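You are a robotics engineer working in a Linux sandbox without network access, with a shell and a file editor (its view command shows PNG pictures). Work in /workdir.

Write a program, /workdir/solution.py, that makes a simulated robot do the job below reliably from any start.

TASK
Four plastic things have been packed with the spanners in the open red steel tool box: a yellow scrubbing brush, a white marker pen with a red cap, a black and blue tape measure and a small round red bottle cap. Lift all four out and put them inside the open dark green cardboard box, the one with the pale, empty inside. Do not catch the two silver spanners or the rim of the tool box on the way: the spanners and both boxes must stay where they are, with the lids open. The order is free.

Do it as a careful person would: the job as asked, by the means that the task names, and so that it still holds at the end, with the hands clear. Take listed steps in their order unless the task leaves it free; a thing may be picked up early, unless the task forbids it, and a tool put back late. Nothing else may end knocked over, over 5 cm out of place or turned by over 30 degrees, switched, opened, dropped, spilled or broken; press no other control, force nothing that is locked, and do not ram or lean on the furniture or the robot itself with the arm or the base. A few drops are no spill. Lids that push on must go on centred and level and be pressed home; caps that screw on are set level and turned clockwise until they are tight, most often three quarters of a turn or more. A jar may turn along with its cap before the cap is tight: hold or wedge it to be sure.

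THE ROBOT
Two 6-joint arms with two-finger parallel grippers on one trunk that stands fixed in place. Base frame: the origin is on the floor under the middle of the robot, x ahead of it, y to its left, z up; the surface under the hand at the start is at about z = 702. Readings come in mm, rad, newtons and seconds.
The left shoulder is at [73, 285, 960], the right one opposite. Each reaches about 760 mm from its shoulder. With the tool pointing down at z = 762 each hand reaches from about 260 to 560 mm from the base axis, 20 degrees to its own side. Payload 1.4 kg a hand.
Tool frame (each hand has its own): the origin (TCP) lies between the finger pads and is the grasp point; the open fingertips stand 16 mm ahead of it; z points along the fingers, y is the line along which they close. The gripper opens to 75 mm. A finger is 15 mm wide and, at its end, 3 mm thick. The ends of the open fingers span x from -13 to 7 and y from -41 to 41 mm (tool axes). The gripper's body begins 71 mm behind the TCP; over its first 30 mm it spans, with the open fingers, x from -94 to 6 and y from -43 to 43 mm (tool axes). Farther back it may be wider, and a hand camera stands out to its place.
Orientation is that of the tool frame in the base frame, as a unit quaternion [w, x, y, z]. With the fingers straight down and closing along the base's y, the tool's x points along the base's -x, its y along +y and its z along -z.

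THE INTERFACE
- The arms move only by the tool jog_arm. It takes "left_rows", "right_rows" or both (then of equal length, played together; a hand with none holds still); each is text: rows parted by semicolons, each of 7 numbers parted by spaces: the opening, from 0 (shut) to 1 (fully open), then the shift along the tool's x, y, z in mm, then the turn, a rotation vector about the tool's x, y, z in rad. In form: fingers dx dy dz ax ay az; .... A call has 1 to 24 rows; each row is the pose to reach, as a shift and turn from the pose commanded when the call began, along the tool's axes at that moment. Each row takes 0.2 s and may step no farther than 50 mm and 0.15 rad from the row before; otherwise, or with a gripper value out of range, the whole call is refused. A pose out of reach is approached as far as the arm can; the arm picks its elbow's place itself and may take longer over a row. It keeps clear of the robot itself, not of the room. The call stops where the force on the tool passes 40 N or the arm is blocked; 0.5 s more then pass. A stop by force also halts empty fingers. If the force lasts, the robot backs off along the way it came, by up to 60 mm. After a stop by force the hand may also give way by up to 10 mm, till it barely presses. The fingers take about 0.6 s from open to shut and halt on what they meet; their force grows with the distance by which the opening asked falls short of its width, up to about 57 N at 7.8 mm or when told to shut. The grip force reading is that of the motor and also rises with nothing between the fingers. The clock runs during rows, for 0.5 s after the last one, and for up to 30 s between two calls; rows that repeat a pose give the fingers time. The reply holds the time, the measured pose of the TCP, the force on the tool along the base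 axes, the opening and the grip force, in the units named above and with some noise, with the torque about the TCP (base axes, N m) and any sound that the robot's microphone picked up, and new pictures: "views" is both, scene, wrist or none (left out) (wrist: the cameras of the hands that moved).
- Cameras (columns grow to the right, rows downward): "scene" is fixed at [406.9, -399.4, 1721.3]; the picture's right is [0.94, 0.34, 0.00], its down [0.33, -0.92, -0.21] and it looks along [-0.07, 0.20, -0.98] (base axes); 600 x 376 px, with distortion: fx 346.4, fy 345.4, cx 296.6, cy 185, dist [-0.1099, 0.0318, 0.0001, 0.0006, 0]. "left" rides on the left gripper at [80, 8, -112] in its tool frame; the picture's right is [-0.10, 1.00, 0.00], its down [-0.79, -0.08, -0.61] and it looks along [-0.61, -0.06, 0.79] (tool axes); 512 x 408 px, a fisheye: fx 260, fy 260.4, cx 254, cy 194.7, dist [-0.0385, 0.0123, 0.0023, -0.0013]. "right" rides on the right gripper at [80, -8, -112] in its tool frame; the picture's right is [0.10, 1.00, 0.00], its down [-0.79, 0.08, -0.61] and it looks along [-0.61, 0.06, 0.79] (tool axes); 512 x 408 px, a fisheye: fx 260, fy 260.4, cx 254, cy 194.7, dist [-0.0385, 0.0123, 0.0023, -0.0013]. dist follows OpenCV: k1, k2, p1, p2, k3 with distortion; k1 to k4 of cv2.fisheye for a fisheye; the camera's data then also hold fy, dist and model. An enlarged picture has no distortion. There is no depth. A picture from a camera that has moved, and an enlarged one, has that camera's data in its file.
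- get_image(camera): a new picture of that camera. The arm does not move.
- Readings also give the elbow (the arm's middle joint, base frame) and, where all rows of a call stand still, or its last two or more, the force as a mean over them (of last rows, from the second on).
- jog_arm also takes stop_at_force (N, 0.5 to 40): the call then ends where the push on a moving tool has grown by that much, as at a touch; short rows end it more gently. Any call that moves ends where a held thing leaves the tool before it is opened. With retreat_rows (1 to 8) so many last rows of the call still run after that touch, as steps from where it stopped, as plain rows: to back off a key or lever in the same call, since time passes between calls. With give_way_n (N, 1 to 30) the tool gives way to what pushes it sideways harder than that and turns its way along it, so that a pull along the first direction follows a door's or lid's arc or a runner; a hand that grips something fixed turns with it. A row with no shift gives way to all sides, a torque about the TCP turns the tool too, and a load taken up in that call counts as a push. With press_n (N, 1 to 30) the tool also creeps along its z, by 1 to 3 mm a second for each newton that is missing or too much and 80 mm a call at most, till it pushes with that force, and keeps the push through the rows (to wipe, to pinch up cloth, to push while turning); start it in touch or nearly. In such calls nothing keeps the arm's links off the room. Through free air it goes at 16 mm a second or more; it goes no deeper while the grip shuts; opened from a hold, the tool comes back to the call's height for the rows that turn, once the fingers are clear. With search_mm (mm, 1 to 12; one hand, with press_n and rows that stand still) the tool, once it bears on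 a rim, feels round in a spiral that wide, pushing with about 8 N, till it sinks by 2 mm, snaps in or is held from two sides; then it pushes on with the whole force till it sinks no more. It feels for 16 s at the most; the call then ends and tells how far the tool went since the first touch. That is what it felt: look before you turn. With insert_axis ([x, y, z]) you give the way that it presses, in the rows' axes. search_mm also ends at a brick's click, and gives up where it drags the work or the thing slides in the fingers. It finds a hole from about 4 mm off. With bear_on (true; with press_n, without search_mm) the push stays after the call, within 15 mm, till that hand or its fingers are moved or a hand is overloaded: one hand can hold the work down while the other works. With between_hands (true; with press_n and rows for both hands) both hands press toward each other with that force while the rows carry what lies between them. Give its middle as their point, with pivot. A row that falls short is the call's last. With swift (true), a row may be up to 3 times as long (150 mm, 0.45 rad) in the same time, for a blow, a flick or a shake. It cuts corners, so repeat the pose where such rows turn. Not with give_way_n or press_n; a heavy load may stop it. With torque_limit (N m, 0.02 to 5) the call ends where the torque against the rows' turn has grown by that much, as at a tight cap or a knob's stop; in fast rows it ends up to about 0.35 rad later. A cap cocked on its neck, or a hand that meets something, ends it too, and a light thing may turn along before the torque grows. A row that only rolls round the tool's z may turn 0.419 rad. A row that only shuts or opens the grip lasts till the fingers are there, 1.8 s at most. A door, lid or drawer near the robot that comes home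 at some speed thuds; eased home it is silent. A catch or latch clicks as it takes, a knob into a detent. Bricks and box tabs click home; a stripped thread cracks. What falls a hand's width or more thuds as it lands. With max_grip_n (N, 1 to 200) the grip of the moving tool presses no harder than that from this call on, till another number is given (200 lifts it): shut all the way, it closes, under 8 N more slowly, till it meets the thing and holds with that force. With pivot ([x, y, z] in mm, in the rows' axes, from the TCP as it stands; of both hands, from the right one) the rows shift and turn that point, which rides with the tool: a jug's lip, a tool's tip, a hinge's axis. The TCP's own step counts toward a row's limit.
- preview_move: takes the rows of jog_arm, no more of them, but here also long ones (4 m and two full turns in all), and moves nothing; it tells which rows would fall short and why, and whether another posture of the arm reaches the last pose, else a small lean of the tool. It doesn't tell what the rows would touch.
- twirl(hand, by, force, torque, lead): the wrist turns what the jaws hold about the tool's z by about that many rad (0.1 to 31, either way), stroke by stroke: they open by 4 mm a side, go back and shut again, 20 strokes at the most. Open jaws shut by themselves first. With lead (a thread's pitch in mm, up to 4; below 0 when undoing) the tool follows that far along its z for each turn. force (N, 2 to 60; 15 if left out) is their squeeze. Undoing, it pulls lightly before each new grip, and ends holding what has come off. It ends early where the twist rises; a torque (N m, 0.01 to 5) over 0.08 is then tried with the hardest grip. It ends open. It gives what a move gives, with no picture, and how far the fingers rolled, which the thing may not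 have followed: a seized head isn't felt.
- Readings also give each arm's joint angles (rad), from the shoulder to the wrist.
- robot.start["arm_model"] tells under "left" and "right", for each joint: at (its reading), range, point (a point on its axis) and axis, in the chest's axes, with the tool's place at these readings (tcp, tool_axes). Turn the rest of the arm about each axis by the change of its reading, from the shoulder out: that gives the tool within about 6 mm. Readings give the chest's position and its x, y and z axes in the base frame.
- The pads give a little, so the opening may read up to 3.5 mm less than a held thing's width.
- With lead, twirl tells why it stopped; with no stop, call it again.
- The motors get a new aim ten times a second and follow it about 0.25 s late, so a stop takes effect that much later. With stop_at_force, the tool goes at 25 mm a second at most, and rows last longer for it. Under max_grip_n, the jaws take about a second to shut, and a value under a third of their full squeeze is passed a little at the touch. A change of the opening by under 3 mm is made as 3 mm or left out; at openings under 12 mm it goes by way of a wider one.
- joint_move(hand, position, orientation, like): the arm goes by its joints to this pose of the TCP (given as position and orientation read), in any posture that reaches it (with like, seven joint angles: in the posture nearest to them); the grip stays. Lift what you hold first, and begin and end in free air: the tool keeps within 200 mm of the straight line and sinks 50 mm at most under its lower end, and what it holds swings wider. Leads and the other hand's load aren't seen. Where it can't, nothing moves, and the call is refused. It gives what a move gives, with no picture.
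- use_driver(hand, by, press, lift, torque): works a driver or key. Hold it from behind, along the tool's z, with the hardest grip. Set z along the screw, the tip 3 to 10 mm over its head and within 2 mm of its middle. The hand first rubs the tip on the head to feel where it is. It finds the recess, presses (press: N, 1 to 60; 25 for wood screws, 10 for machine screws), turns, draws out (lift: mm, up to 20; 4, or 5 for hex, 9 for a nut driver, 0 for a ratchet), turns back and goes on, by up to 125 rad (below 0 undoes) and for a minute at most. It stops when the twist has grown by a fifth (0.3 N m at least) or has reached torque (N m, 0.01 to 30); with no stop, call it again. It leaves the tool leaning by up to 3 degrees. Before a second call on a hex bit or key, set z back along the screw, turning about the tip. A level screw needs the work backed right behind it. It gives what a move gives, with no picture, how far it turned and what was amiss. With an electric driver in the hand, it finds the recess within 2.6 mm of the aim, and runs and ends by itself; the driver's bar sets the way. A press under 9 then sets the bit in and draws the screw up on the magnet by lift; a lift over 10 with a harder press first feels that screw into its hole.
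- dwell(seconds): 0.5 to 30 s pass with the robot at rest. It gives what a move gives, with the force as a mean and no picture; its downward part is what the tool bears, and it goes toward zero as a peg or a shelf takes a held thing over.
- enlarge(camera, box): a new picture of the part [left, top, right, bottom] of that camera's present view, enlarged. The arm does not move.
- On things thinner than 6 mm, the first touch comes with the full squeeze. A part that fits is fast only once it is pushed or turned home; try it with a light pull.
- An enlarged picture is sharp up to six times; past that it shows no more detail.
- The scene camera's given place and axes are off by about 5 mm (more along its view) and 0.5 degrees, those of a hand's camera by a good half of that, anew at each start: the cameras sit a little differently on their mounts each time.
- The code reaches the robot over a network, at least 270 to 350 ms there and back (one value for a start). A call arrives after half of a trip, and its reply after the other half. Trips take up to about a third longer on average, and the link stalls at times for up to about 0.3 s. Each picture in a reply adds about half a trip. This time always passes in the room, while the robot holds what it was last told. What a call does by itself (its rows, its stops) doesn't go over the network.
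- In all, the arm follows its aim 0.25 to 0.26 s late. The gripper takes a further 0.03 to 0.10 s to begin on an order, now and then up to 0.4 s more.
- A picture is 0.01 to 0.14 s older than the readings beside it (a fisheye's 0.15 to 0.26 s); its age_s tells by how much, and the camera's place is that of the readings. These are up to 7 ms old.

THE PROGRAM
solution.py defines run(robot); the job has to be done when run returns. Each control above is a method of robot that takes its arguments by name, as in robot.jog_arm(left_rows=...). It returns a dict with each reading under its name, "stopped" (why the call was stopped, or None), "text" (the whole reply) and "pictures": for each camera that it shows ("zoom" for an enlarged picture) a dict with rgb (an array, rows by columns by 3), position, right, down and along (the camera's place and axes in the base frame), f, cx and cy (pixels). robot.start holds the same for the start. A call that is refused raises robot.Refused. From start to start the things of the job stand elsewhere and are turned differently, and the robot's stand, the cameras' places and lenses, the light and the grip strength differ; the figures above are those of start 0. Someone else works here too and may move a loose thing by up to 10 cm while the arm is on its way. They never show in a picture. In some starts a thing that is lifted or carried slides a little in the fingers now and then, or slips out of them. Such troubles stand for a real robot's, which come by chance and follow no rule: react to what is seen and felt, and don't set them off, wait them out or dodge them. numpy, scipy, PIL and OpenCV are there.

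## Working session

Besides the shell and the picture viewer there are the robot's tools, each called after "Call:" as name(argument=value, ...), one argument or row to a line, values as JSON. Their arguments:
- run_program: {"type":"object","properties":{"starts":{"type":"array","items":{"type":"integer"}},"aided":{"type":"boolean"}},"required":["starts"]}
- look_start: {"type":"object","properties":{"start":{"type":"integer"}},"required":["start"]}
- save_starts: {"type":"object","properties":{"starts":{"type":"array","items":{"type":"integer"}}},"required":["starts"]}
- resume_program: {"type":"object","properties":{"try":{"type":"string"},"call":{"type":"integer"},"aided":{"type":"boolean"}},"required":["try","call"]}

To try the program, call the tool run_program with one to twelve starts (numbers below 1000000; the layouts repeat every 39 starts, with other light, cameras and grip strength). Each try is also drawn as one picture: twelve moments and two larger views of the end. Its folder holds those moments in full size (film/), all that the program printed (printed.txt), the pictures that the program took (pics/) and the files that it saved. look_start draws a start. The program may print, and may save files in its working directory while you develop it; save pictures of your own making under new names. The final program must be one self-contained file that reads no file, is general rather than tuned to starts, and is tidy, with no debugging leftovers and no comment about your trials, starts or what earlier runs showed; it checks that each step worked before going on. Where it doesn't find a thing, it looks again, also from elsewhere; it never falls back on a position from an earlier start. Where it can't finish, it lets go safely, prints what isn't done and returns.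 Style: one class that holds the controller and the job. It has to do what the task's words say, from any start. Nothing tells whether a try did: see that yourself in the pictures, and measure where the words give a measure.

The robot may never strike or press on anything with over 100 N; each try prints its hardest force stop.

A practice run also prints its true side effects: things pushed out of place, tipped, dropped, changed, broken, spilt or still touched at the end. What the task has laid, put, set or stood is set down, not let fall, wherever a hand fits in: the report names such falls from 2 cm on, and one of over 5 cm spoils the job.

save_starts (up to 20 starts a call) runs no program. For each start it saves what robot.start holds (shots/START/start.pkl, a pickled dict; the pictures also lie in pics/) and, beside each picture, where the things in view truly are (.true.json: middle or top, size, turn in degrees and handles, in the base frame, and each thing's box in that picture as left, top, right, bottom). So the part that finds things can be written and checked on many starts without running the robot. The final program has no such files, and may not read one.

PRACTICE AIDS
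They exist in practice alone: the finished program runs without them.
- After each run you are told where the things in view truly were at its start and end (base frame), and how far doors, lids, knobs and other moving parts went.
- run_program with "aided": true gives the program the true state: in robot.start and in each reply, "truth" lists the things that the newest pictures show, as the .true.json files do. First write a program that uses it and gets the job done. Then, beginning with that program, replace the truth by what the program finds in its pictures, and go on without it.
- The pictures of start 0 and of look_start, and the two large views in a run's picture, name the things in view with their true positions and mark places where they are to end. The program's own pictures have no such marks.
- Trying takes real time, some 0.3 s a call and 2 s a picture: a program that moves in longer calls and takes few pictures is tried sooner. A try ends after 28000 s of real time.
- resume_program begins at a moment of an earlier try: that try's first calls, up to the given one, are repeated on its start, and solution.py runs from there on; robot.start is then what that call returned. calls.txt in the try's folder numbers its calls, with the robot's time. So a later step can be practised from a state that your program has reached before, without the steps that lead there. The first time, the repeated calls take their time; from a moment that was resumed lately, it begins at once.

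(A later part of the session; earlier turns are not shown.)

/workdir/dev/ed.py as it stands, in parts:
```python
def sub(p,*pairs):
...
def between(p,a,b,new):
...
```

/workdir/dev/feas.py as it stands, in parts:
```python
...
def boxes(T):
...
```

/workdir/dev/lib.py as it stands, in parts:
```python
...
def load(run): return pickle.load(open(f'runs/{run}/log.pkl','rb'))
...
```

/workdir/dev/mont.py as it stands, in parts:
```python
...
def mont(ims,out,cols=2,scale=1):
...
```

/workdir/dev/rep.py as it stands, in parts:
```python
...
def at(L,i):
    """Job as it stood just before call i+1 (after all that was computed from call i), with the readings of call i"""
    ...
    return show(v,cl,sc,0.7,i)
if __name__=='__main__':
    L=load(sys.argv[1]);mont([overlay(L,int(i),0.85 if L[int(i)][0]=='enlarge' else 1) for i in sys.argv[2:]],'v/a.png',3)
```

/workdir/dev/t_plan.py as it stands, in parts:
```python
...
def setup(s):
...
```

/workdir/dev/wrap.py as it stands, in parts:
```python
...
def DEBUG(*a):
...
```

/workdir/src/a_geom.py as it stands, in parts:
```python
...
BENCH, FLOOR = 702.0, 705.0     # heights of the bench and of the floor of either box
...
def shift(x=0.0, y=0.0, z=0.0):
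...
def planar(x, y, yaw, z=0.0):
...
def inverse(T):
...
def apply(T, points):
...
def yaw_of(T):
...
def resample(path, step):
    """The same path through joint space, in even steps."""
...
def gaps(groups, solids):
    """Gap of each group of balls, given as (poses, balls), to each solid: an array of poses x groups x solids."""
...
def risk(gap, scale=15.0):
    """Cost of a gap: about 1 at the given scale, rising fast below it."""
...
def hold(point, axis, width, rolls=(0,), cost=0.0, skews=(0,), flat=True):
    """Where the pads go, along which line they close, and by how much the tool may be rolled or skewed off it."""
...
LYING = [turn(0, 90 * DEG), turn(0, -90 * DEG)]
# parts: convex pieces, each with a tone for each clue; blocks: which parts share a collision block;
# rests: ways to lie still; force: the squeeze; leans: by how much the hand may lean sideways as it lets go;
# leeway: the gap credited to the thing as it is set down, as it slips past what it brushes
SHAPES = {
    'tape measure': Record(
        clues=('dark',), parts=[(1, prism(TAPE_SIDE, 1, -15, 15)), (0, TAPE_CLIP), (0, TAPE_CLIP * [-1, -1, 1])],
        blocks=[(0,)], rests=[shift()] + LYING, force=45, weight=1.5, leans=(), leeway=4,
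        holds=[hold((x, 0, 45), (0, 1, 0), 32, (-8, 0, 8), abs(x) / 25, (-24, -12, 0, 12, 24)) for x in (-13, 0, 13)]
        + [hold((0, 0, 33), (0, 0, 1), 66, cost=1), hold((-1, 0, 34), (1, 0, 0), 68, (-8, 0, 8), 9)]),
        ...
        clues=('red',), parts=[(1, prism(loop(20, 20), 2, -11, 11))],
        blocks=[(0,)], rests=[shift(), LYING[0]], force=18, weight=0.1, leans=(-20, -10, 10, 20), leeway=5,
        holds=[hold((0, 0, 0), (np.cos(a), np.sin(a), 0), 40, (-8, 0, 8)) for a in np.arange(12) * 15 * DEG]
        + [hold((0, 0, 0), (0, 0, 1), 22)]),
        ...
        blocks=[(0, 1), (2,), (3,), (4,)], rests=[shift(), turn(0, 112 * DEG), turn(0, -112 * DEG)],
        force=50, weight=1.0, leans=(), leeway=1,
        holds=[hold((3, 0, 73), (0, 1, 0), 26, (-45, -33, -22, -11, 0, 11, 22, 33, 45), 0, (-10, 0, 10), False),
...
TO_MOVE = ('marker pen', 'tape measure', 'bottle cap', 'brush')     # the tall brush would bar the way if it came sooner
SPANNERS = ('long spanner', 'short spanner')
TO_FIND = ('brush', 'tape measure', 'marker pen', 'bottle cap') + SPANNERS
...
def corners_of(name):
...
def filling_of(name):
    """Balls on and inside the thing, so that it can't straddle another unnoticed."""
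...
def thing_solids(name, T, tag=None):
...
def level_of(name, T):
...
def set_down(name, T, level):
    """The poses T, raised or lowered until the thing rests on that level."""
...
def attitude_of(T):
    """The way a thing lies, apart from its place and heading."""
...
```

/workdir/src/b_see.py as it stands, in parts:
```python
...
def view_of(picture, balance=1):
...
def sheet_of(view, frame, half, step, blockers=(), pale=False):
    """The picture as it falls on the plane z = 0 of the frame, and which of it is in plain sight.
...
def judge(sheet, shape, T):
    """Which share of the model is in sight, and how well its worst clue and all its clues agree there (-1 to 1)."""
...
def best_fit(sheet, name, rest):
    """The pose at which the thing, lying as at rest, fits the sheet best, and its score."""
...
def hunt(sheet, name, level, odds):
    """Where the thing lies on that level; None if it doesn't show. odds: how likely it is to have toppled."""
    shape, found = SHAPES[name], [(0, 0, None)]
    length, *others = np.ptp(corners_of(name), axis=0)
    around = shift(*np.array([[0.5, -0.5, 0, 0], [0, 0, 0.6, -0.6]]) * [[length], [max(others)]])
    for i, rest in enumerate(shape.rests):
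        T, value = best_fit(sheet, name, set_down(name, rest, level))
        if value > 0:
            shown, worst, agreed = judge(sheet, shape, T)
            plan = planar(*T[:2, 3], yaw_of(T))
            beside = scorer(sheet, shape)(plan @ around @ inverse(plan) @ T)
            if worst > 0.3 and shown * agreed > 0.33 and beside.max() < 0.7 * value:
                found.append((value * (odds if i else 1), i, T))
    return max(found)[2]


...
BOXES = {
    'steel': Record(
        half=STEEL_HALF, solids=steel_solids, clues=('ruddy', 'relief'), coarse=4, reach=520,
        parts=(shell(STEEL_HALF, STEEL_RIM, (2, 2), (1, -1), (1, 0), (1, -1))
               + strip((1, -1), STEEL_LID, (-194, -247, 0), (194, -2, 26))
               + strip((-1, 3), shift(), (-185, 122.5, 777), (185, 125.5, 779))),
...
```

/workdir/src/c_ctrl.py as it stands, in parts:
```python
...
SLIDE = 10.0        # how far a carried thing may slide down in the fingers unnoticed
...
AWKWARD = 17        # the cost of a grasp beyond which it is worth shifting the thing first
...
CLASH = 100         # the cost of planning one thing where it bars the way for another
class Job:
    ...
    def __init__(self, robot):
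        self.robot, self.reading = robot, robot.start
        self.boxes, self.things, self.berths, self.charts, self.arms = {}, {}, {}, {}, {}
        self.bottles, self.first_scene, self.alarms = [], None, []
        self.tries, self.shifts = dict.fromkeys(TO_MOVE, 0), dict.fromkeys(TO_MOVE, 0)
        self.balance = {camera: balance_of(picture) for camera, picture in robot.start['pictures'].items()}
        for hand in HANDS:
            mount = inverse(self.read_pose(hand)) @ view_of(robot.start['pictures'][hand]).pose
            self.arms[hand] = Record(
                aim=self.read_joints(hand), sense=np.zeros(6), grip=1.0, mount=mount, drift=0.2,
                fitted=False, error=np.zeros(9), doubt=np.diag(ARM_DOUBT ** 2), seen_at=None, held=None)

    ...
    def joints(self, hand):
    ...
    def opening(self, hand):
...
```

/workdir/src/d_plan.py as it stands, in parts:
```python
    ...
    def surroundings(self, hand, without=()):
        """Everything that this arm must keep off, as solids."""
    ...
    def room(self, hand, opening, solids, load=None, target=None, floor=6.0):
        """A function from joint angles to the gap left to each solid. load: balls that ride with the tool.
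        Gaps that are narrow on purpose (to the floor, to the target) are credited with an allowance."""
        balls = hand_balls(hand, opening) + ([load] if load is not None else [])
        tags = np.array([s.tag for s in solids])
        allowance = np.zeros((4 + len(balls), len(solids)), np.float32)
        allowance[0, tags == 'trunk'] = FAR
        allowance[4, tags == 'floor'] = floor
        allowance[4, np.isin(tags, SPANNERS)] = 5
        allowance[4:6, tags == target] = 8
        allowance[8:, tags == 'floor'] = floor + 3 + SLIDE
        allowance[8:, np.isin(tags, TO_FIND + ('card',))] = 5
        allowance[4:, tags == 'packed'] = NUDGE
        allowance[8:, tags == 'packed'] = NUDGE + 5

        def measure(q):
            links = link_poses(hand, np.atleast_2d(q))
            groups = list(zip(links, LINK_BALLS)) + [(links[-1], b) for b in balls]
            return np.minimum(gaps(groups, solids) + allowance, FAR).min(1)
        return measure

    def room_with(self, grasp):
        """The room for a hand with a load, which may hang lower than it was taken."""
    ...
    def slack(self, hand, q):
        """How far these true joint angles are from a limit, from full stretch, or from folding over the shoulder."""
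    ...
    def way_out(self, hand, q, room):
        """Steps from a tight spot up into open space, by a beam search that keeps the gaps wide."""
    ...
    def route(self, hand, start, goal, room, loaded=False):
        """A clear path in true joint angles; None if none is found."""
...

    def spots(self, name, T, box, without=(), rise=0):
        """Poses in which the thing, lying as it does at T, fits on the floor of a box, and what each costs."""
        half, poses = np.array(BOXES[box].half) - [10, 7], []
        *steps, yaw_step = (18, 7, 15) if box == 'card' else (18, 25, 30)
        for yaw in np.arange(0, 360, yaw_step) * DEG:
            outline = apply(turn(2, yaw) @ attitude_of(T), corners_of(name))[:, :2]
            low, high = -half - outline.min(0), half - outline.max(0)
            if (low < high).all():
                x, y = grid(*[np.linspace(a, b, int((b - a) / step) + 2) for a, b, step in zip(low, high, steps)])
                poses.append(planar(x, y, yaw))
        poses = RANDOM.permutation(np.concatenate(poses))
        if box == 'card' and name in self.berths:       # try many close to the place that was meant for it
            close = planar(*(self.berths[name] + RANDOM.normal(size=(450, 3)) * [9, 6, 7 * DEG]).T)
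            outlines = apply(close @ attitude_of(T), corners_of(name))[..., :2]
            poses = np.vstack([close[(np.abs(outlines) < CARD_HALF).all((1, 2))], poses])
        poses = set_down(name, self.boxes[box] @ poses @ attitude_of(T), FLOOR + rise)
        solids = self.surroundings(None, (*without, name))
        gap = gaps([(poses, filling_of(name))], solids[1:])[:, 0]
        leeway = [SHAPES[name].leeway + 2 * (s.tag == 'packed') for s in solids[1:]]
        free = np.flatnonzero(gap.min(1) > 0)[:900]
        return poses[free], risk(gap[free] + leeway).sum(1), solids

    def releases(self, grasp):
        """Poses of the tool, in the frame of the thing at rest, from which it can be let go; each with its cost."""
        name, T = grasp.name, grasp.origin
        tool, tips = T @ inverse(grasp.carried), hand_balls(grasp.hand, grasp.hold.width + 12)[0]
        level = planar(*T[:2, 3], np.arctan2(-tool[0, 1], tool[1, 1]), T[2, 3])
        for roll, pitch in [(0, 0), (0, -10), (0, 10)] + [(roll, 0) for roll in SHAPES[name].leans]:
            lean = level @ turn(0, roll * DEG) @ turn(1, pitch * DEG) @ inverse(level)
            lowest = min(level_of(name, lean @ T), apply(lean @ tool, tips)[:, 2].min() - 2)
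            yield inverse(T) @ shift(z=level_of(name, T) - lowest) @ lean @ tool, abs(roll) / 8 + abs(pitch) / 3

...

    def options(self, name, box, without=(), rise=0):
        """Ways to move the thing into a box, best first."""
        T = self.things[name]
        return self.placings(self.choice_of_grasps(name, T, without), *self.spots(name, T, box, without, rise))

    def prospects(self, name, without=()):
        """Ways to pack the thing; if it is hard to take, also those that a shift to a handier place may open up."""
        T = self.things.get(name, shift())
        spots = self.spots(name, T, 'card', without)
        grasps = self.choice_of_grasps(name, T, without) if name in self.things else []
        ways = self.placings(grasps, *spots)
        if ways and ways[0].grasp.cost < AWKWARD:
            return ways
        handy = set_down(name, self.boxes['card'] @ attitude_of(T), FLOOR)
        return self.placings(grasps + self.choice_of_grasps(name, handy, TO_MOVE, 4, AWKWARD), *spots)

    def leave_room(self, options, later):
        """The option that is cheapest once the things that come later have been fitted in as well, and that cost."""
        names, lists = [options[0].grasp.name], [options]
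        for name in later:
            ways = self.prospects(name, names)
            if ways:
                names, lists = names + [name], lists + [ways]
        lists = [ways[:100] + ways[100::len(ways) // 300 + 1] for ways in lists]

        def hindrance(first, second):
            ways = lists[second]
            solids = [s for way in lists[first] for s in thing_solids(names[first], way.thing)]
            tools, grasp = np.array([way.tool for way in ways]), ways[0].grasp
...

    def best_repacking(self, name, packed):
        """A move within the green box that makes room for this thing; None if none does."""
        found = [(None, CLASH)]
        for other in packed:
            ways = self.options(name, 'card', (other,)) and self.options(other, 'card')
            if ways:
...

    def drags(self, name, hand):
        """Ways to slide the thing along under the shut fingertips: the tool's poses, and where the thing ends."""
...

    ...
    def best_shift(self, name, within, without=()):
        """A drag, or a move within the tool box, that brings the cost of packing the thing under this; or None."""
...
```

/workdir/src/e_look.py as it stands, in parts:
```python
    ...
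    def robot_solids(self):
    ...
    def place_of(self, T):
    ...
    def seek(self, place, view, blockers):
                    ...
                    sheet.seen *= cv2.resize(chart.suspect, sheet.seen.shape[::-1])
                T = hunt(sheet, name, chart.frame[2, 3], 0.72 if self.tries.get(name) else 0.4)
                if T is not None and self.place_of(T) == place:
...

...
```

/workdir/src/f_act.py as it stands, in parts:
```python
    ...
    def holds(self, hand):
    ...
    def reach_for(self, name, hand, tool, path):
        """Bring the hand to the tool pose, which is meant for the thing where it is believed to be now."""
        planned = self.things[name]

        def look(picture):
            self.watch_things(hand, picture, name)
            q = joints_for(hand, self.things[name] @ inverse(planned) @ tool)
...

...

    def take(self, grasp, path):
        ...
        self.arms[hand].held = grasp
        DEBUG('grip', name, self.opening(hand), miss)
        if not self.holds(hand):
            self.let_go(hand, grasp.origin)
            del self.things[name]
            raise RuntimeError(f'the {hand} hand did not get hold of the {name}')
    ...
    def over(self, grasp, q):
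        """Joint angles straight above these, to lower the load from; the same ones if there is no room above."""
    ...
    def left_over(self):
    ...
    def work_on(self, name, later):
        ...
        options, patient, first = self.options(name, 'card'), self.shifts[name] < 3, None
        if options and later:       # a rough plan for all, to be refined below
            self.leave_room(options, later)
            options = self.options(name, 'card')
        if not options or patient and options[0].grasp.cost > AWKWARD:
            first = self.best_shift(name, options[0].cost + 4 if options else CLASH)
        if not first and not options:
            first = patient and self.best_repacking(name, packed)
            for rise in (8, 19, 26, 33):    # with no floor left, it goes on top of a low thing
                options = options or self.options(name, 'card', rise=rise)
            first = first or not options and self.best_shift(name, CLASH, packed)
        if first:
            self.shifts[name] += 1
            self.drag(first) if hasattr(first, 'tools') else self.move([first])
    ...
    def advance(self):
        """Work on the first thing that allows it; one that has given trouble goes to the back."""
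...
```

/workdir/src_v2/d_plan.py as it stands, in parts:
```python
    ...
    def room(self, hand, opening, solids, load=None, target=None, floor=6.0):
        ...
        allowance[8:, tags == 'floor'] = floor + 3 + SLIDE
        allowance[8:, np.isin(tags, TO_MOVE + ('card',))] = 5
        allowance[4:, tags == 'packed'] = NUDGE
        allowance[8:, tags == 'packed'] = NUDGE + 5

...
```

View /workdir/v/a.png

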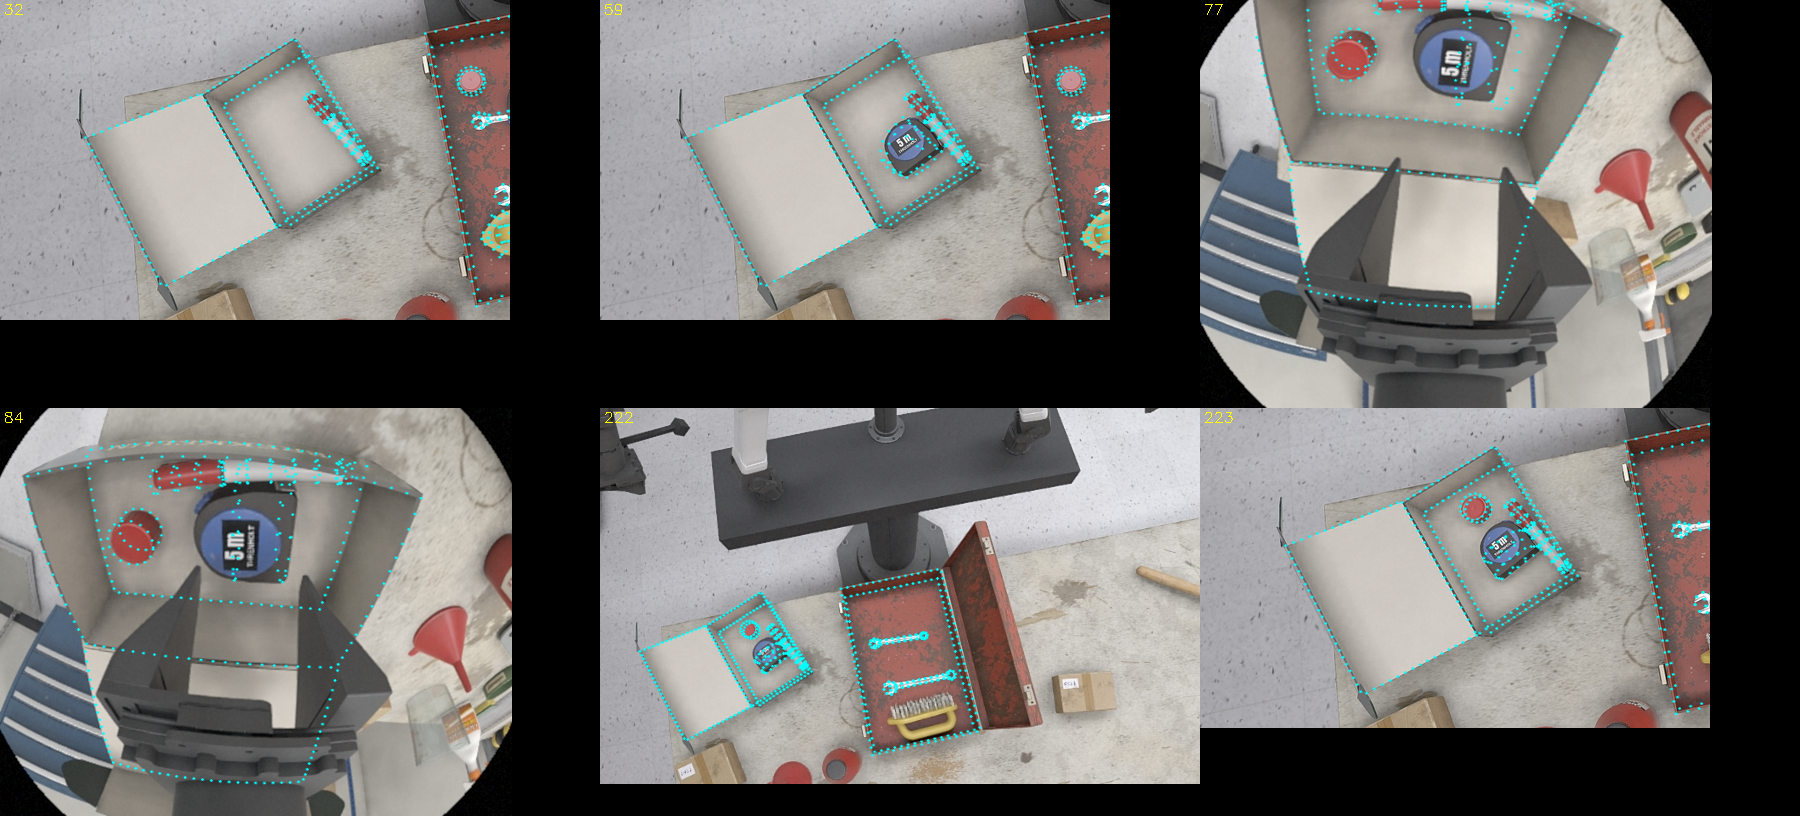

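```bash
cd /workdir; cat > dev/t_route.py <<'EOF'
from rep import *
import time
L=load('022_start3931');J=at(L,33)
name='tape measure'
print({k:np.round(T[:3,3]) for k,T in J.things.items()})
opts=J.options(name,'card')
seen=[]
for way in opts[:200]:
    g=way.grasp
    if any(g is s for s in seen): continue
    seen.append(g)
    if len(seen)>4: break
    room=J.room(g.hand,g.opening,J.surroundings(g.hand),target=name);rw=J.room_with(g)
    tags=[s.tag for s in J.surroundings(g.hand)];tags2=[s.tag for s in J.surroundings(g.hand,(name,))]
    print('grasp',g.hold.width,round(float(g.cost),1),'room',room(g.q).min(),tags[room(g.q).argmin()],'with',rw(g.q).min(),tags2[rw(g.q).argmin()],'goal',rw(way.q).min(),tags2[rw(way.q).argmin()],'slack',J.slack(g.hand,g.q))
    for k in range(2):
        p=J.route(g.hand,J.joints(g.hand),g.q,room);c=J.route(g.hand,g.q,J.over(g,way.q),rw,loaded=True)
        print('   ',p is not None,c is not None)
    t=J.way_out(g.hand,g.q,room);print('   out',np.round(room(resample(t,4)).min(1)[:20],1))
    t=J.way_out(g.hand,g.q,rw);print('   outw',np.round(rw(resample(t,4)).min(1)[:20],1))
EOF
./py dev/t_route.py 2>&1 | cut -c1-200
```

```text
{'brush': array([616., -74., 705.]), 'bottle cap': array([ 385., -127.,  716.]), 'long spanner': array([560., -39., 705.]), 'short spanner': array([445., -66., 705.]), 'marker pen': array([ 413., -335
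grasp 66 14.5 room 6.5867424 short spanner with 5.603942 short spanner goal 8.0 floor slack 0.9038179099432011
    True False
    True False
   out [ 6.6  8.  10.4 11.8 11.5 11.3 11.4 11.4 11.2 11.  11.6 12.7 14.  15.5 17.1 18.8 20.5 22.2 23.9 25.6]
   outw [ 5.6  3.9  2.6  4.4  6.2  5.3  2.8  4.   5.2  7.6  9.9 12.3 14.2 16.1 18.  19.8 21.3 22.8 24.2 25.4]
grasp 68 13.8 room 8.4999695 tape measure with 5.603938 short spanner goal 8.1519165 floor slack 0.807332445869428
    True False
    True False
   out [ 8.5  9.   9.3  8.7  8.1  7.8  8.   8.2  8.4  8.8 10.8 12.  13.7 15.7 17.7 19.8 21.9 24.3 26.8 29.2]
   outw [ 5.6  3.4  2.9  4.9  5.5  2.6  4.6  6.5  9.7 13.1 15.4 17.8 20.2 22.7 25.1 28.1 32.  35.4 38.9 42.4]
```

```bash
cd /workdir; cat > dev/t_odds.py <<'EOF'
from rep import *
import sys,glob,os
def scores(L,i,name,place):
    J=at(L,i)
    view=view_of(L[i][2]['pictures']['zoom'],J.balance['scene'])
    fixtures = J.robot_solids() + J.surroundings(None, TO_FIND)[1:]
    frame = J.boxes[place]@shift(z=FLOOR) @ shift(z=np.ptp(corners_of(name)[:, 2]) / 2)
    known = [s for other, T in J.things.items() if TO_FIND.index(other)<TO_FIND.index(name) for s in thing_solids(other, T)]
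    sheet = sheet_of(view, frame, BOXES[place].half, 1.0, fixtures + known, place != 'steel')
    out=[]
    for rest in SHAPES[name].rests:
        T,v=best_fit(sheet,name,set_down(name,rest,FLOOR))
        out.append((v,judge(sheet,SHAPES[name],T)) if T is not None else (0,(0,0,0)))
    k=1+int(np.argmax([o[0] for o in out[1:]]))
    return f'{out[k][0]/max(out[0][0],1):.2f}(s{out[0][1][0]:.1f} a{out[0][1][2]:.2f}/{out[k][1][2]:.2f})'
if __name__=='__main__':
  for d in sorted(glob.glob('runs/02[12]_*')):
    L=load(os.path.basename(d))
    idx=[i for i,(n,k,r,t) in enumerate(L) if n=='enlarge' and L[i-1][0]=='enlarge']
    print(d[5:],*[n[:5]+' '+scores(L,idx[0],n,'steel')+' '+scores(L,idx[-1]-1,n,'card') for n in ('tape measure','brush')],flush=True)
  L=load('022_start3931')
  print('lying tape',scores(L,33,'tape measure','steel'),scores(L,59,'tape measure','card'),scores(L,90,'tape measure','card'),'brush',scores(L,224,'brush','steel'))
EOF
./py dev/t_odds.py 2>&1 | cut -c1-200
```

```text
021_start3904 tape  0.49(s1.0 a0.91/0.32) 0.90(s1.0 a0.95/0.86) brush 0.58(s1.0 a0.93/0.86) 0.59(s1.0 a0.95/0.87)
021_start3906 tape  0.46(s1.0 a0.74/0.28) 0.91(s1.0 a0.92/0.87) brush 0.55(s1.0 a0.94/0.78) 0.55(s1.0 a0.93/0.79)
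021_start3907 tape  0.45(s1.0 a0.84/0.27) 0.87(s1.0 a0.92/0.83) brush 0.60(s1.0 a0.93/0.85) 0.62(s1.0 a0.90/0.86)
021_start3912 tape  0.38(s1.0 a0.82/0.23) 1.03(s0.8 a0.86/0.86) brush 0.57(s1.0 a0.90/0.83) 0.54(s1.0 a0.85/0.81)
021_start3913 tape  0.46(s1.0 a0.76/0.28) 0.82(s0.7 a0.95/0.89) brush 0.58(s1.0 a0.97/0.82) 0.59(s1.0 a0.94/0.92)
021_start3914 tape  0.46(s1.0 a0.83/0.31) 0.85(s1.0 a0.84/0.79) brush 0.61(s1.0 a0.83/0.78) 0.62(s1.0 a0.96/0.95)
021_start3915 tape  0.46(s1.0 a0.89/0.30) 1.17(s1.0 a0.97/0.87) brush 0.61(s1.0 a0.91/0.86) 0.59(s1.0 a0.96/0.88)
021_start3917 tape  0.46(s1.0 a0.77/0.30) 1.14(s1.0 a0.99/0.87) brush 0.60(s1.0 a0.86/0.79) 0.60(s1.0 a0.93/0.89)
021_start3919 tape  0.49(s1.0 a0.87/0.33) 0.70(s1.0 a0.89/0.64) brush 0.61(s1.0 a0.89/0.83) 0.58(s1.0 a0.97/0.87)
021_start3921 tape  0.47(s1.0 a0.78/0.31) 0.91(s0.9 a0.95/0.94) brush 0.60(s1.0 a0.93/0.85) 0.63(s1.0 a0.94/0.95)
021_start3923 tape  0.49(s1.0 a0.76/0.31) 0.90(s1.0 a0.90/0.89) brush 0.60(s1.0 a0.91/0.84) 0.58(s1.0 a0.96/0.87)
021_start3927 tape  0.40(s1.0 a0.86/0.25) 0.92(s1.0 a0.92/0.83) brush 0.58(s1.0 a0.96/0.86) 0.61(s1.0 a0.93/0.86)
022_start3916 tape  0.47(s1.0 a0.83/0.32) 0.88(s1.0 a0.89/0.86) brush 0.63(s1.0 a0.80/0.77) 0.63(s1.0 a0.89/0.91)
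022_start3918 tape  0.45(s1.0 a0.79/0.28) 0.85(s1.0 a0.87/0.86) brush 0.54(s1.0 a0.96/0.80) 0.60(s1.0 a0.94/0.89)
022_start3926 tape  0.47(s1.0 a0.80/0.29) 0.84(s0.7 a0.97/0.78) brush 0.53(s1.0 a0.98/0.80) 0.59(s1.0 a0.98/0.83)
022_start3928 tape  0.53(s0.8 a0.84/0.43) 0.90(s1.0 a0.91/0.87) brush 0.58(s1.0 a0.95/0.80) 0.59(s1.0 a0.94/0.85)
022_start3929 tape  0.38(s1.0 a0.73/0.22) 0.86(s1.0 a0.92/0.83) brush 0.60(s1.0 a0.91/0.83) 0.60(s1.0 a0.96/0.90)
022_start3930 tape  0.50(s1.0 a0.91/0.34) 0.90(s1.0 a0.96/0.90) brush 0.55(s1.0 a0.96/0.82) 0.58(s1.0 a0.96/0.86)
022_start3931 tape  0.49(s1.0 a0.83/0.33) 1.32(s1.0 a0.82/0.90) brush 0.59(s1.0 a0.86/0.77) 0.00(s0.0 a0.00/0.00)
022_start3932 tape  0.46(s0.9 a0.95/0.30) 0.88(s1.0 a0.93/0.95) brush 0.60(s1.0 a0.90/0.85) 0.60(s1.0 a0.91/0.85)
022_start3933 tape  0.42(s1.0 a0.86/0.26) 0.79(s0.7 a0.89/0.80) brush 0.59(s1.0 a0.91/0.84) 0.57(s0.8 a0.93/0.98)
022_start3935 tape  0.37(s1.0 a0.80/0.23) 0.88(s1.0 a0.94/0.89) brush 0.61(s1.0 a0.88/0.81) 0.59(s1.0 a0.97/0.88)
022_start3936 tape  0.41(s1.0 a0.81/0.27) 0.72(s0.9 a0.87/0.59) brush 0.61(s1.0 a0.89/0.82) 0.58(s1.0 a0.91/0.97)
022_start3938 tape  0.41(s1.0 a0.87/0.26) 0.81(s0.9 a0.84/0.78) brush 0.55(s1.0 a0.95/0.83) 0.64(s1.0 a0.89/0.89)
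lying tape 1.85(s1.0 a0.47/0.72) 1.34(s1.0 a0.83/0.91) 1.32(s1.0 a0.82/0.90) brush 1.33(s1.0 a0.30/0.61)
```

```bash
cd /workdir; cp -r src src_v7; cat > /tmp/e4.py <<'EOF'
from ed import *
sub('a_geom', """# rests: ways to lie still; force: the squeeze; leans: by how much the hand may lean sideways as it lets go;
# leeway: the gap credited to the thing as it is set down, as it slips past what it brushes
""", """# rests: ways to lie still, upright first; topple: the weight of a fit in another of them; force: the squeeze;
# leans: by how much the hand may lean sideways as it lets go; leeway: the gap credited to the thing as it is
# set down, as it slips past what it brushes
""")
sub('a_geom', "rests=[shift()] + LYING, force=45", "rests=[shift()] + LYING, topple=0.85, force=45")
sub('a_geom', """        blocks=[(0,)], rests=[shift(), LYING[0]], force=18, weight=0.1, leans=(-20, -10, 10, 20), leeway=5,
""", """        blocks=[(0,)], rests=[shift(), LYING[0]], topple=0.7, force=18, weight=0.1, leans=(-20, -10, 10, 20), leeway=5,
""")
sub('a_geom', "        force=50, weight=1.0, leans=(), leeway=1,", "        topple=1.0, force=50, weight=1.0, leans=(), leeway=1,")
sub('b_see', "value * (odds if i else 1)", "value * (odds * shape.topple if i else 1)")
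sub('c_ctrl', """        self.tries, self.shifts = dict.fromkeys(TO_MOVE, 0), dict.fromkeys(TO_MOVE, 0)
""", """        self.tries, self.shifts, self.odds = dict.fromkeys(TO_MOVE, 0), dict.fromkeys(TO_MOVE, 0), {}
""")
sub('e_look', "0.72 if self.tries.get(name) else 0.4)", "self.odds.get(name, 0.55))")
sub('f_act', """        planned = self.things[name]

""", """        planned = self.things[name]
        self.odds.setdefault(name, 1.0)

""")
sub('f_act', """        DEBUG('grip', name, self.opening(hand), miss)
""", """        DEBUG('grip', name, self.opening(hand), miss)
        upright = grasp.origin[2, 2] > 0.9      # a hold bears out the way it lies; a miss speaks against it
        self.odds[name] = 1.0 if self.holds(hand) == upright else 1.2
""")
sub('d_plan', """        allowance[8:, np.isin(tags, TO_FIND + ('card',))] = 5
""", """        allowance[8:, np.isin(tags, TO_MOVE + ('card',))] = 5
        allowance[8:, np.isin(tags, SPANNERS)] = SLIDE
""")
sub('d_plan', """    def spots(self, name, T, box, without=(), rise=0):
        \"\"\"Poses in which the thing, lying as it does at T, fits on the floor of a box, and what each costs.\"\"\"
""", """    def spots(self, name, T, box, without=(), stack=False):
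        \"\"\"Poses in which the thing, lying as it does at T, fits on the floor of a box, and what each costs.
        With stack it may also go on top of a low thing, which is the worse the more easily it tips.\"\"\"
""")
between('d_plan', "        poses = set_down(name, self.boxes[box] @ poses @ attitude_of(T), FLOOR + rise)", "    def releases(", """        poses = set_down(name, self.boxes[box] @ poses @ attitude_of(T), FLOOR)
        solids, found = self.surroundings(None, (*without, name)), []
        leeway = [SHAPES[name].leeway + 2 * (s.tag == 'packed') for s in solids[1:]]
        size = np.ptp(apply(attitude_of(T), corners_of(name)), axis=0)
        for rise in (0, 8, 19, 24, 33) if stack else (0,):
            gap = gaps([(shift(z=rise) @ poses, filling_of(name))], solids[1:])[:, 0]
            free = np.flatnonzero(gap.min(1) > 0)[:300 if rise else 900]
            extra = 20 + 2 * rise * (size[2] / size[:2].min()) ** 2 if rise else 0
            found.append((shift(z=rise) @ poses[free], risk(gap[free] + leeway).sum(1) + extra))
            poses = poses[gap.min(1) <= 0]
        return *map(np.concatenate, zip(*found)), solids

""")
sub('d_plan', "    def options(self, name, box, without=(), rise=0):", "    def options(self, name, box, without=(), stack=False):")
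sub('d_plan', "*self.spots(name, T, box, without, rise))", "*self.spots(name, T, box, without, stack))")
between('f_act', "        if options and later:       # a rough plan", "        if first:\n", """        if options and later:       # a rough plan for all, to be refined below
            options = self.options(name, 'card', stack=self.leave_room(options, later)[1] > CLASH)
        if not options or patient and options[0].grasp.cost > AWKWARD:
            first = self.best_shift(name, options[0].cost + 4 if options else CLASH)
        if not first and not options:
            first, options = patient and self.best_repacking(name, packed), self.options(name, 'card', stack=True)
            if not first and not options and not self.options(name, 'card', packed):
                first = self.best_shift(name, CLASH, packed)
""")
EOF
cat dev/ed.py; ./py /tmp/e4.py; sed -n '/def spots/,/def releases/p' src/d_plan.py; sed -n '/def work_on/,/def advance/p' src/f_act.py; cat dev/t_state.py; cat dev/t_pack.py | head -40
```

```text
def sub(p,*pairs):
    p='/workdir/src/'+p.replace('.py','')+'.py';s=open(p).read()
    for a,b in zip(pairs[::2],pairs[1::2]):
        assert s.count(a)==1,(s.count(a),a)
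        s=s.replace(a,b)
    open(p,'w').write(s)
def between(p,a,b,new):
    p='/workdir/src/'+p.replace('.py','')+'.py';s=open(p).read();i=s.index(a);j=s.index(b,i) if b else len(s)
    open(p,'w').write(s[:i]+new+s[j:])
    def spots(self, name, T, box, without=(), stack=False):
        """Poses in which the thing, lying as it does at T, fits on the floor of a box, and what each costs.
        With stack it may also go on top of a low thing, which is the worse the more easily it tips."""
        half, poses = np.array(BOXES[box].half) - [10, 7], []
        *steps, yaw_step = (18, 7, 15) if box == 'card' else (18, 25, 30)
        for yaw in np.arange(0, 360, yaw_step) * DEG:
            outline = apply(turn(2, yaw) @ attitude_of(T), corners_of(name))[:, :2]
            low, high = -half - outline.min(0), half - outline.max(0)
            if (low < high).all():
                x, y = grid(*[np.linspace(a, b, int((b - a) / step) + 2) for a, b, step in zip(low, high, steps)])
                poses.append(planar(x, y, yaw))
        poses = RANDOM.permutation(np.concatenate(poses))
        if box == 'card' and name in self.berths:       # try many close to the place that was meant for it
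            close = planar(*(self.berths[name] + RANDOM.normal(size=(450, 3)) * [9, 6, 7 * DEG]).T)
            outlines = apply(close @ attitude_of(T), corners_of(name))[..., :2]
            poses = np.vstack([close[(np.abs(outlines) < CARD_HALF).all((1, 2))], poses])
        poses = set_down(name, self.boxes[box] @ poses @ attitude_of(T), FLOOR)
        solids, found = self.surroundings(None, (*without, name)), []
        leeway = [SHAPES[name].leeway + 2 * (s.tag == 'packed') for s in solids[1:]]
        size = np.ptp(apply(attitude_of(T), corners_of(name)), axis=0)
        for rise in (0, 8, 19, 24, 33) if stack else (0,):
            gap = gaps([(shift(z=rise) @ poses, filling_of(name))], solids[1:])[:, 0]
            free = np.flatnonzero(gap.min(1) > 0)[:300 if rise else 900]
            extra = 20 + 2 * rise * (size[2] / size[:2].min()) ** 2 if rise else 0
            found.append((shift(z=rise) @ poses[free], risk(gap[free] + leeway).sum(1) + extra))
            poses = poses[gap.min(1) <= 0]
        return *map(np.concatenate, zip(*found)), solids

    def releases(self, grasp):
    def work_on(self, name, later):
        """One step toward getting this thing into the green box; False if there is none."""
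        packed = [other for other in TO_MOVE if other not in self.left_over()]
        options, patient, first = self.options(name, 'card'), self.shifts[name] < 3, None
        if options and later:       # a rough plan for all, to be refined below
            options = self.options(name, 'card', stack=self.leave_room(options, later)[1] > CLASH)
        if not options or patient and options[0].grasp.cost > AWKWARD:
            first = self.best_shift(name, options[0].cost + 4 if options else CLASH)
        if not first and not options:
            first, options = patient and self.best_repacking(name, packed), self.options(name, 'card', stack=True)
            if not first and not options and not self.options(name, 'card', packed):
                first = self.best_shift(name, CLASH, packed)
        if first:
            self.shifts[name] += 1
            self.drag(first) if hasattr(first, 'tools') else self.move([first])
        elif options:
            self.move(options, later)
        return bool(first or options)

    def advance(self):
"""plan from a logged state: RUN call name"""
from rep import *
L=load(sys.argv[1]);J=at(L,int(sys.argv[2]));name=sys.argv[3];T=J.things[name];t=time.time()
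print([(g.hand[0],round(g.cost,1),g.opening,g.hold.point[0].tolist()) for g in J.choice_of_grasps(name,T)])
o=J.options(name,T,'card');print(len(o),o and round(o[0].cost,1),round(time.time()-t,1))
w=J.best_shift(name,min([x.grasp.cost for x in o],default=40));print(w and (hasattr(w,'tools'),w.cost,w.after,diff(w.thing,T)),round(time.time()-t,1))
from t_plan import *
from multiprocessing import Pool
def one(s):
    J=setup(s);im=np.zeros((400,520,3),np.uint8);C=inverse(J.boxes['card']);t=time.time()
    px=lambda p:np.int32((apply(C,p)[:,:2]*[2,-2]+[260,220]))
    cv2.rectangle(im,(260-212,220-148),(260+212,220+148),(0,160,0));y=[12]
    def move(options,later=()):
        w,c=J.leave_room(options,later) if later else (options[0],0);g=w.grasp;J.arms[g.hand].seen_at=g.q;J.things[g.name]=w.thing
        if J.place_of(w.thing)!='card': return
        col=[(255,255,255),(255,120,0),(0,0,255),(0,255,255)][TO_MOVE.index(g.name)]
        cv2.polylines(im,[cv2.convexHull(px(apply(w.thing,corners_of(g.name))))],True,col,2)
        cv2.putText(im,f'{s} {g.name[:4]} {g.cost:.0f}+{w.cost-g.cost:.0f} all {c:.0f} {time.time()-t:.0f}s',(2,y[0]),0,0.5,col);y[0]+=15
    def drag(w): J.things[w.name]=w.thing
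    J.move,J.drag=move,drag
    while not all(J.tries[n]>=8 for n in J.left_over()): J.advance()
    return cv2.resize(im,None,fx=0.7,fy=0.7,interpolation=cv2.INTER_AREA)
with Pool(2) as p: mont(p.map(one,map(int,sys.argv[1:])),'v/a.png',4)
```

```bash
cd /workdir; cat > /tmp/e5.py <<'EOF'
from ed import *
between('d_plan', "        size = np.ptp(apply(attitude_of(T), corners_of(name)), axis=0)", "        return *map", """        size, barred = np.ptp(apply(attitude_of(T), corners_of(name)), axis=0), np.ones(len(poses), bool)
        for rise in (0, 8, 19, 24, 33) if stack else (0,):
            gap = gaps([(shift(z=rise) @ poses, filling_of(name))], solids[1:])[:, 0]
            free = np.flatnonzero(barred & (gap.min(1) > 0))[:300 if rise else 900]
            extra = 20 + 2 * rise * (size[2] / size[:2].min()) ** 2 if rise else 0
            found.append((shift(z=rise) @ poses[free], risk(gap[free] + leeway).sum(1) + extra))
            barred &= gap.min(1) <= 0
""")
EOF
./py /tmp/e5.py; cat > dev/t_topple.py <<'EOF'
"""offline packing when things topple on their first lift: which(t/b/tb) layouts..."""
from t_plan import *
from multiprocessing import Pool
which=sys.argv[1]
def one(s):
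    J=setup(s);im=np.zeros((400,520,3),np.uint8);C=inverse(J.boxes['card']);t=time.time()
    px=lambda p:np.int32((apply(C,p)[:,:2]*[2,-2]+[260,220]))
    cv2.rectangle(im,(260-212,220-148),(260+212,220+148),(0,160,0));y=[12];log=[]
    todo={n for n in ('tape measure','brush') if n[0] in which};rng=np.random.default_rng(s)
    def move(options,later=()):
        w,c=J.leave_room(options,later) if later else (options[0],0);g=w.grasp;J.arms[g.hand].seen_at=g.q
        if g.name in todo:
            todo.remove(g.name);T=J.things[g.name]
            for _ in range(200):
                N=set_down(g.name,planar(*(T[:2,3]+rng.normal(size=2)*25),yaw_of(T)+rng.normal()*(0.6 if g.name!='brush' else 0.15))@SHAPES[g.name].rests[rng.integers(1,3)],FLOOR)
                if J.place_of(N)=='steel' and gaps([(N[None],filling_of(g.name))],J.surroundings(None,(g.name,)+SPANNERS)[1:]).min()>1: break
            J.things[g.name]=N;log.append('drop');return
        J.things[g.name]=w.thing
        log.append(f'{g.name[:2]}>{J.place_of(w.thing)[0]}{level_of(g.name,w.thing)-FLOOR:.0f}({g.cost:.0f}+{w.cost-g.cost:.0f})')
    def drag(w): J.things[w.name]=w.thing;log.append('drag '+w.name[:2])
    J.move,J.drag=move,drag
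    import copy
    while not all(J.tries[n]>=8 for n in J.left_over()):
        keep=dict(J.things);J.advance()
        for k in keep: J.things.setdefault(k,keep[k])
    for n in TO_MOVE:
        col=[(255,255,255),(255,120,0),(0,0,255),(0,255,255)][TO_MOVE.index(n)]
        cv2.polylines(im,[cv2.convexHull(px(apply(J.things[n],corners_of(n))))],True,col,2)
    cv2.putText(im,str(s),(2,20),0,0.7,(255,255,255))
    print(s,*log,'LEFT' if J.left_over() else '',*J.left_over(),f'{time.time()-t:.0f}s',flush=True)
    return cv2.resize(im,None,fx=0.6,fy=0.6,interpolation=cv2.INTER_AREA)
with Pool(2) as p: mont(p.map(one,map(int,sys.argv[2:]),1),'v/a.png',4)
EOF
timeout 560 ./py dev/t_topple.py t 31 4 6 7 12 13 1 2 2>&1 | grep -v '^\[' | cut -c1-220
```

```text
4 ma>c0(3+2) drop ta>c24(10+38) bo>c0(4+9) br>c0(3+39)  60s
31 ma>c0(4+8) drop ta>c24(15+41) bo>c0(4+7) br>c0(2+10)  66s
6 ma>c0(5+8) drop ta>c24(4+35) bo>c0(4+7) br>c0(3+16)  51s
7 ma>c0(5+6) drop ta>c24(16+38) bo>c0(4+9) br>c0(3+16)  48s
12 ma>c0(4+3) drop drag ta ta>c24(14+43) bo>c0(4+7) br>c0(2+10)  57s
13 ma>c0(3+7) drop ta>c24(8+39) bo>c0(4+8) br>c0(1+11)  55s
2 ma>c0(4+3) drop ta>c24(13+45) bo>c0(6+11) br>c0(3+11)  45s
1 ma>c0(3+4) drop ta>s0(7+8) ta>c24(17+35) bo>c0(4+7) br>c0(1+31)  65s
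```

View /workdir/v/a.png

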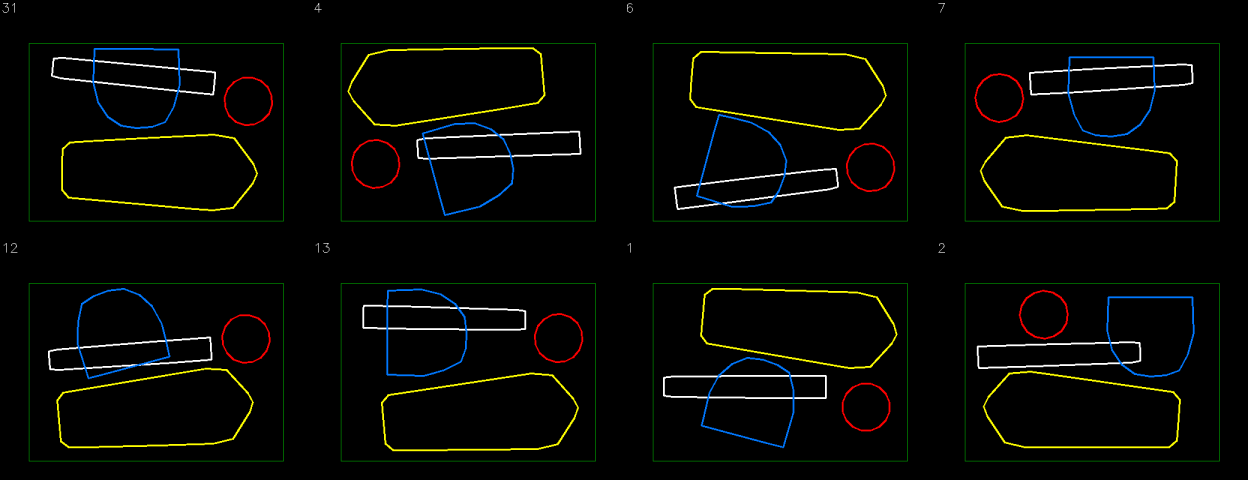

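```bash
cd /workdir; ./py -c "
from ed import *
sub('d_plan','(0, 8, 19, 24, 33)','(0, 8, 20, 24, 33)')"; timeout 570 ./py dev/t_topple.py b 31 4 6 7 12 13 1 2 25 29 18 33 2>&1 | grep -v '^\[' | cut -c1-220
```

```text
4 ma>c0(3+2) ta>c0(1+8) bo>c0(4+7) drop LEFT brush 62s
31 ma>c0(4+8) ta>c0(1+3) bo>c0(4+7) drop ta>c0(2+18) br>c0(4+43)  69s
6 ma>c0(4+2) ta>c0(1+8) bo>c0(4+6) drop br>c20(4+60)  43s
7 ma>c0(5+7) ta>c0(1+4) bo>c0(4+7) drop LEFT brush 62s
12 ma>c0(4+10) ta>c0(1+5) bo>c0(4+7) drop ta>c0(3+16) br>c0(4+35)  58s
13 ma>c0(4+7) ta>c0(1+4) bo>c0(4+6) drop LEFT brush 78s
1 ma>c0(4+7) ta>c0(1+4) bo>c0(4+7) drop ta>c0(5+23) br>c0(3+35)  60s
2 ma>c0(4+6) ta>c0(2+10) bo>c0(6+7) drop br>c20(5+60)  36s
25 ma>c0(13+9) ta>c0(5+2) bo>c0(8+7) drop br>s0(11+14) br>c20(8+93)  37s
29 ma>c0(7+7) ta>c0(2+4) bo>c0(6+13) drop br>s0(6+6) LEFT brush 57s
18 ma>c0(10+2) ta>c0(13+5) drag bo bo>c0(4+10) drop LEFT brush 71s
33 ma>c0(6+9) ta>c0(22+7) drag bo bo>c0(8+9) drop LEFT brush 55s
```

View /workdir/v/a.png

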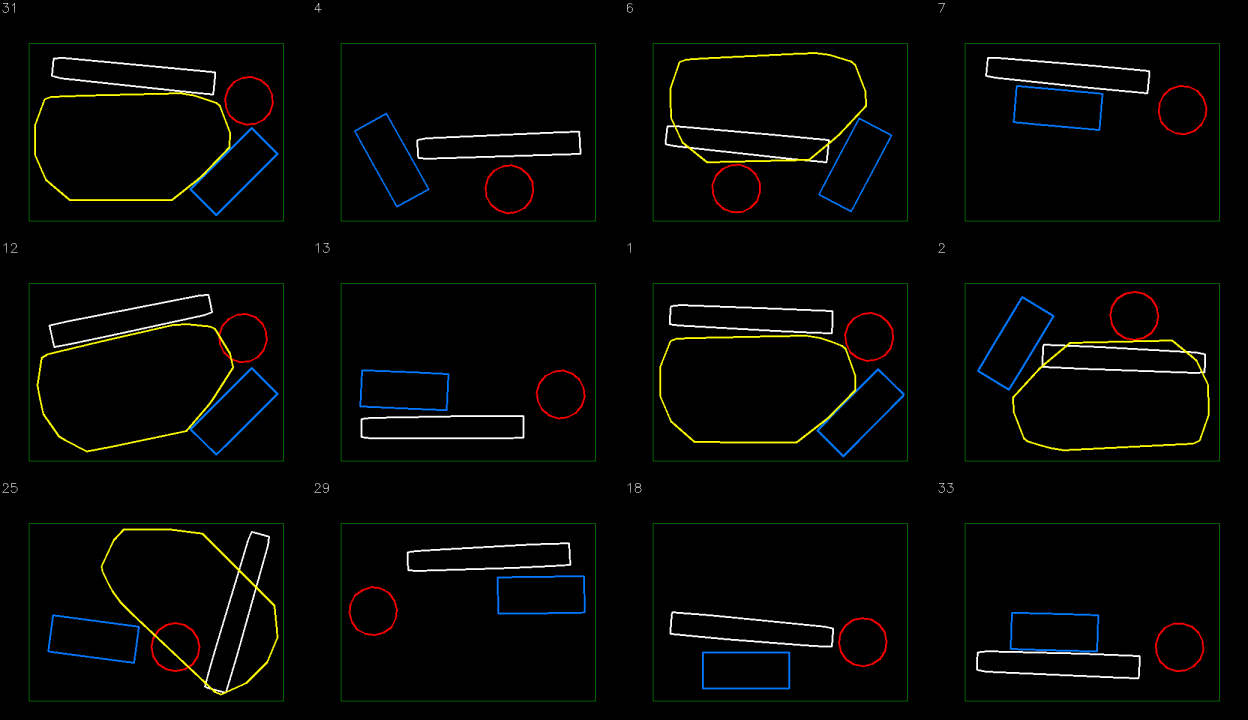

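```bash
cd /workdir; cat > /tmp/e6.py <<'EOF'
from ed import *
sub('d_plan', "    def prospects(self, name, without=()):", "    def prospects(self, name, without, stack):")
sub('d_plan', "        spots = self.spots(name, T, 'card', without)\n        grasps", "        spots = self.spots(name, T, 'card', without, stack)\n        grasps")
sub('d_plan', "    def leave_room(self, options, later):", "    def leave_room(self, options, later, stack=False):")
sub('d_plan', "self.prospects(name, names)", "self.prospects(name, names, stack)")
between('d_plan', "    def best_repacking(", "    def drags(", """    def best_repacking(self, name, packed, within):
        \"\"\"A move within the green box that brings the cost of packing this thing under that; None if none does.\"\"\"
        found = [(None, within)]
        for other in packed:
            ways = self.options(name, 'card', (other,), stack=True) and self.options(other, 'card')
            if ways:
                found.append(self.leave_room(ways, [name], stack=True))
        return min(found, key=lambda pair: pair[1])[0]

""")
sub('f_act', """            first, options = patient and self.best_repacking(name, packed), self.options(name, 'card', stack=True)
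""", """            options = self.options(name, 'card', stack=True)
            first = patient and self.best_repacking(name, packed, min([CLASH] + [way.cost for way in options]))
""")
EOF
./py /tmp/e6.py; timeout 570 ./py dev/t_topple.py b 31 4 6 7 12 13 1 2 25 29 18 33 2>&1 | grep -v '^\[' | cut -c1-220
```

```text
31 ma>c0(4+8) ta>c0(1+3) bo>c0(4+7) drop ta>c0(2+18) br>c0(4+43)  47s
4 ma>c0(3+2) ta>c0(1+8) bo>c0(4+7) drop LEFT brush 66s
6 ma>c0(4+2) ta>c0(1+7) bo>c0(4+6) drop br>c20(4+61)  47s
7 ma>c0(5+7) ta>c0(1+3) bo>c0(4+8) drop ta>c0(2+11) br>c8(7+59)  49s
12 ma>c0(5+7) ta>c0(1+7) bo>c0(4+7) drop ta>c0(21+11) br>c20(4+55)  60s
13 ma>c0(3+7) ta>c0(1+3) bo>c0(4+6) drop ta>c0(2+16) br>c20(3+59)  61s
1 ma>c0(3+8) ta>c0(1+4) bo>c0(4+6) drop ta>c0(2+15) br>c20(3+56)  55s
2 ma>c0(4+2) ta>c0(2+7) bo>c0(6+9) drop ta>c0(6+14) br>c20(5+63)  47s
25 ma>c0(13+12) ta>c0(5+2) bo>c0(8+6) drop br>s0(11+14) ta>c0(3+9) br>c20(8+65)  47s
29 ma>c0(6+10) ta>c0(6+5) bo>c0(4+9) drop br>s0(6+6) ta>c0(4+13) br>c8(4+53)  57s
18 ma>c0(10+4) ta>c0(13+5) drag bo bo>c0(6+9) drop ta>c0(14+5) ta>c0(14+6) ta>c0(14+6) LEFT brush 77s
33 ma>c0(6+9) ta>c0(22+5) drag bo bo>c0(9+8) drop LEFT brush 67s
```

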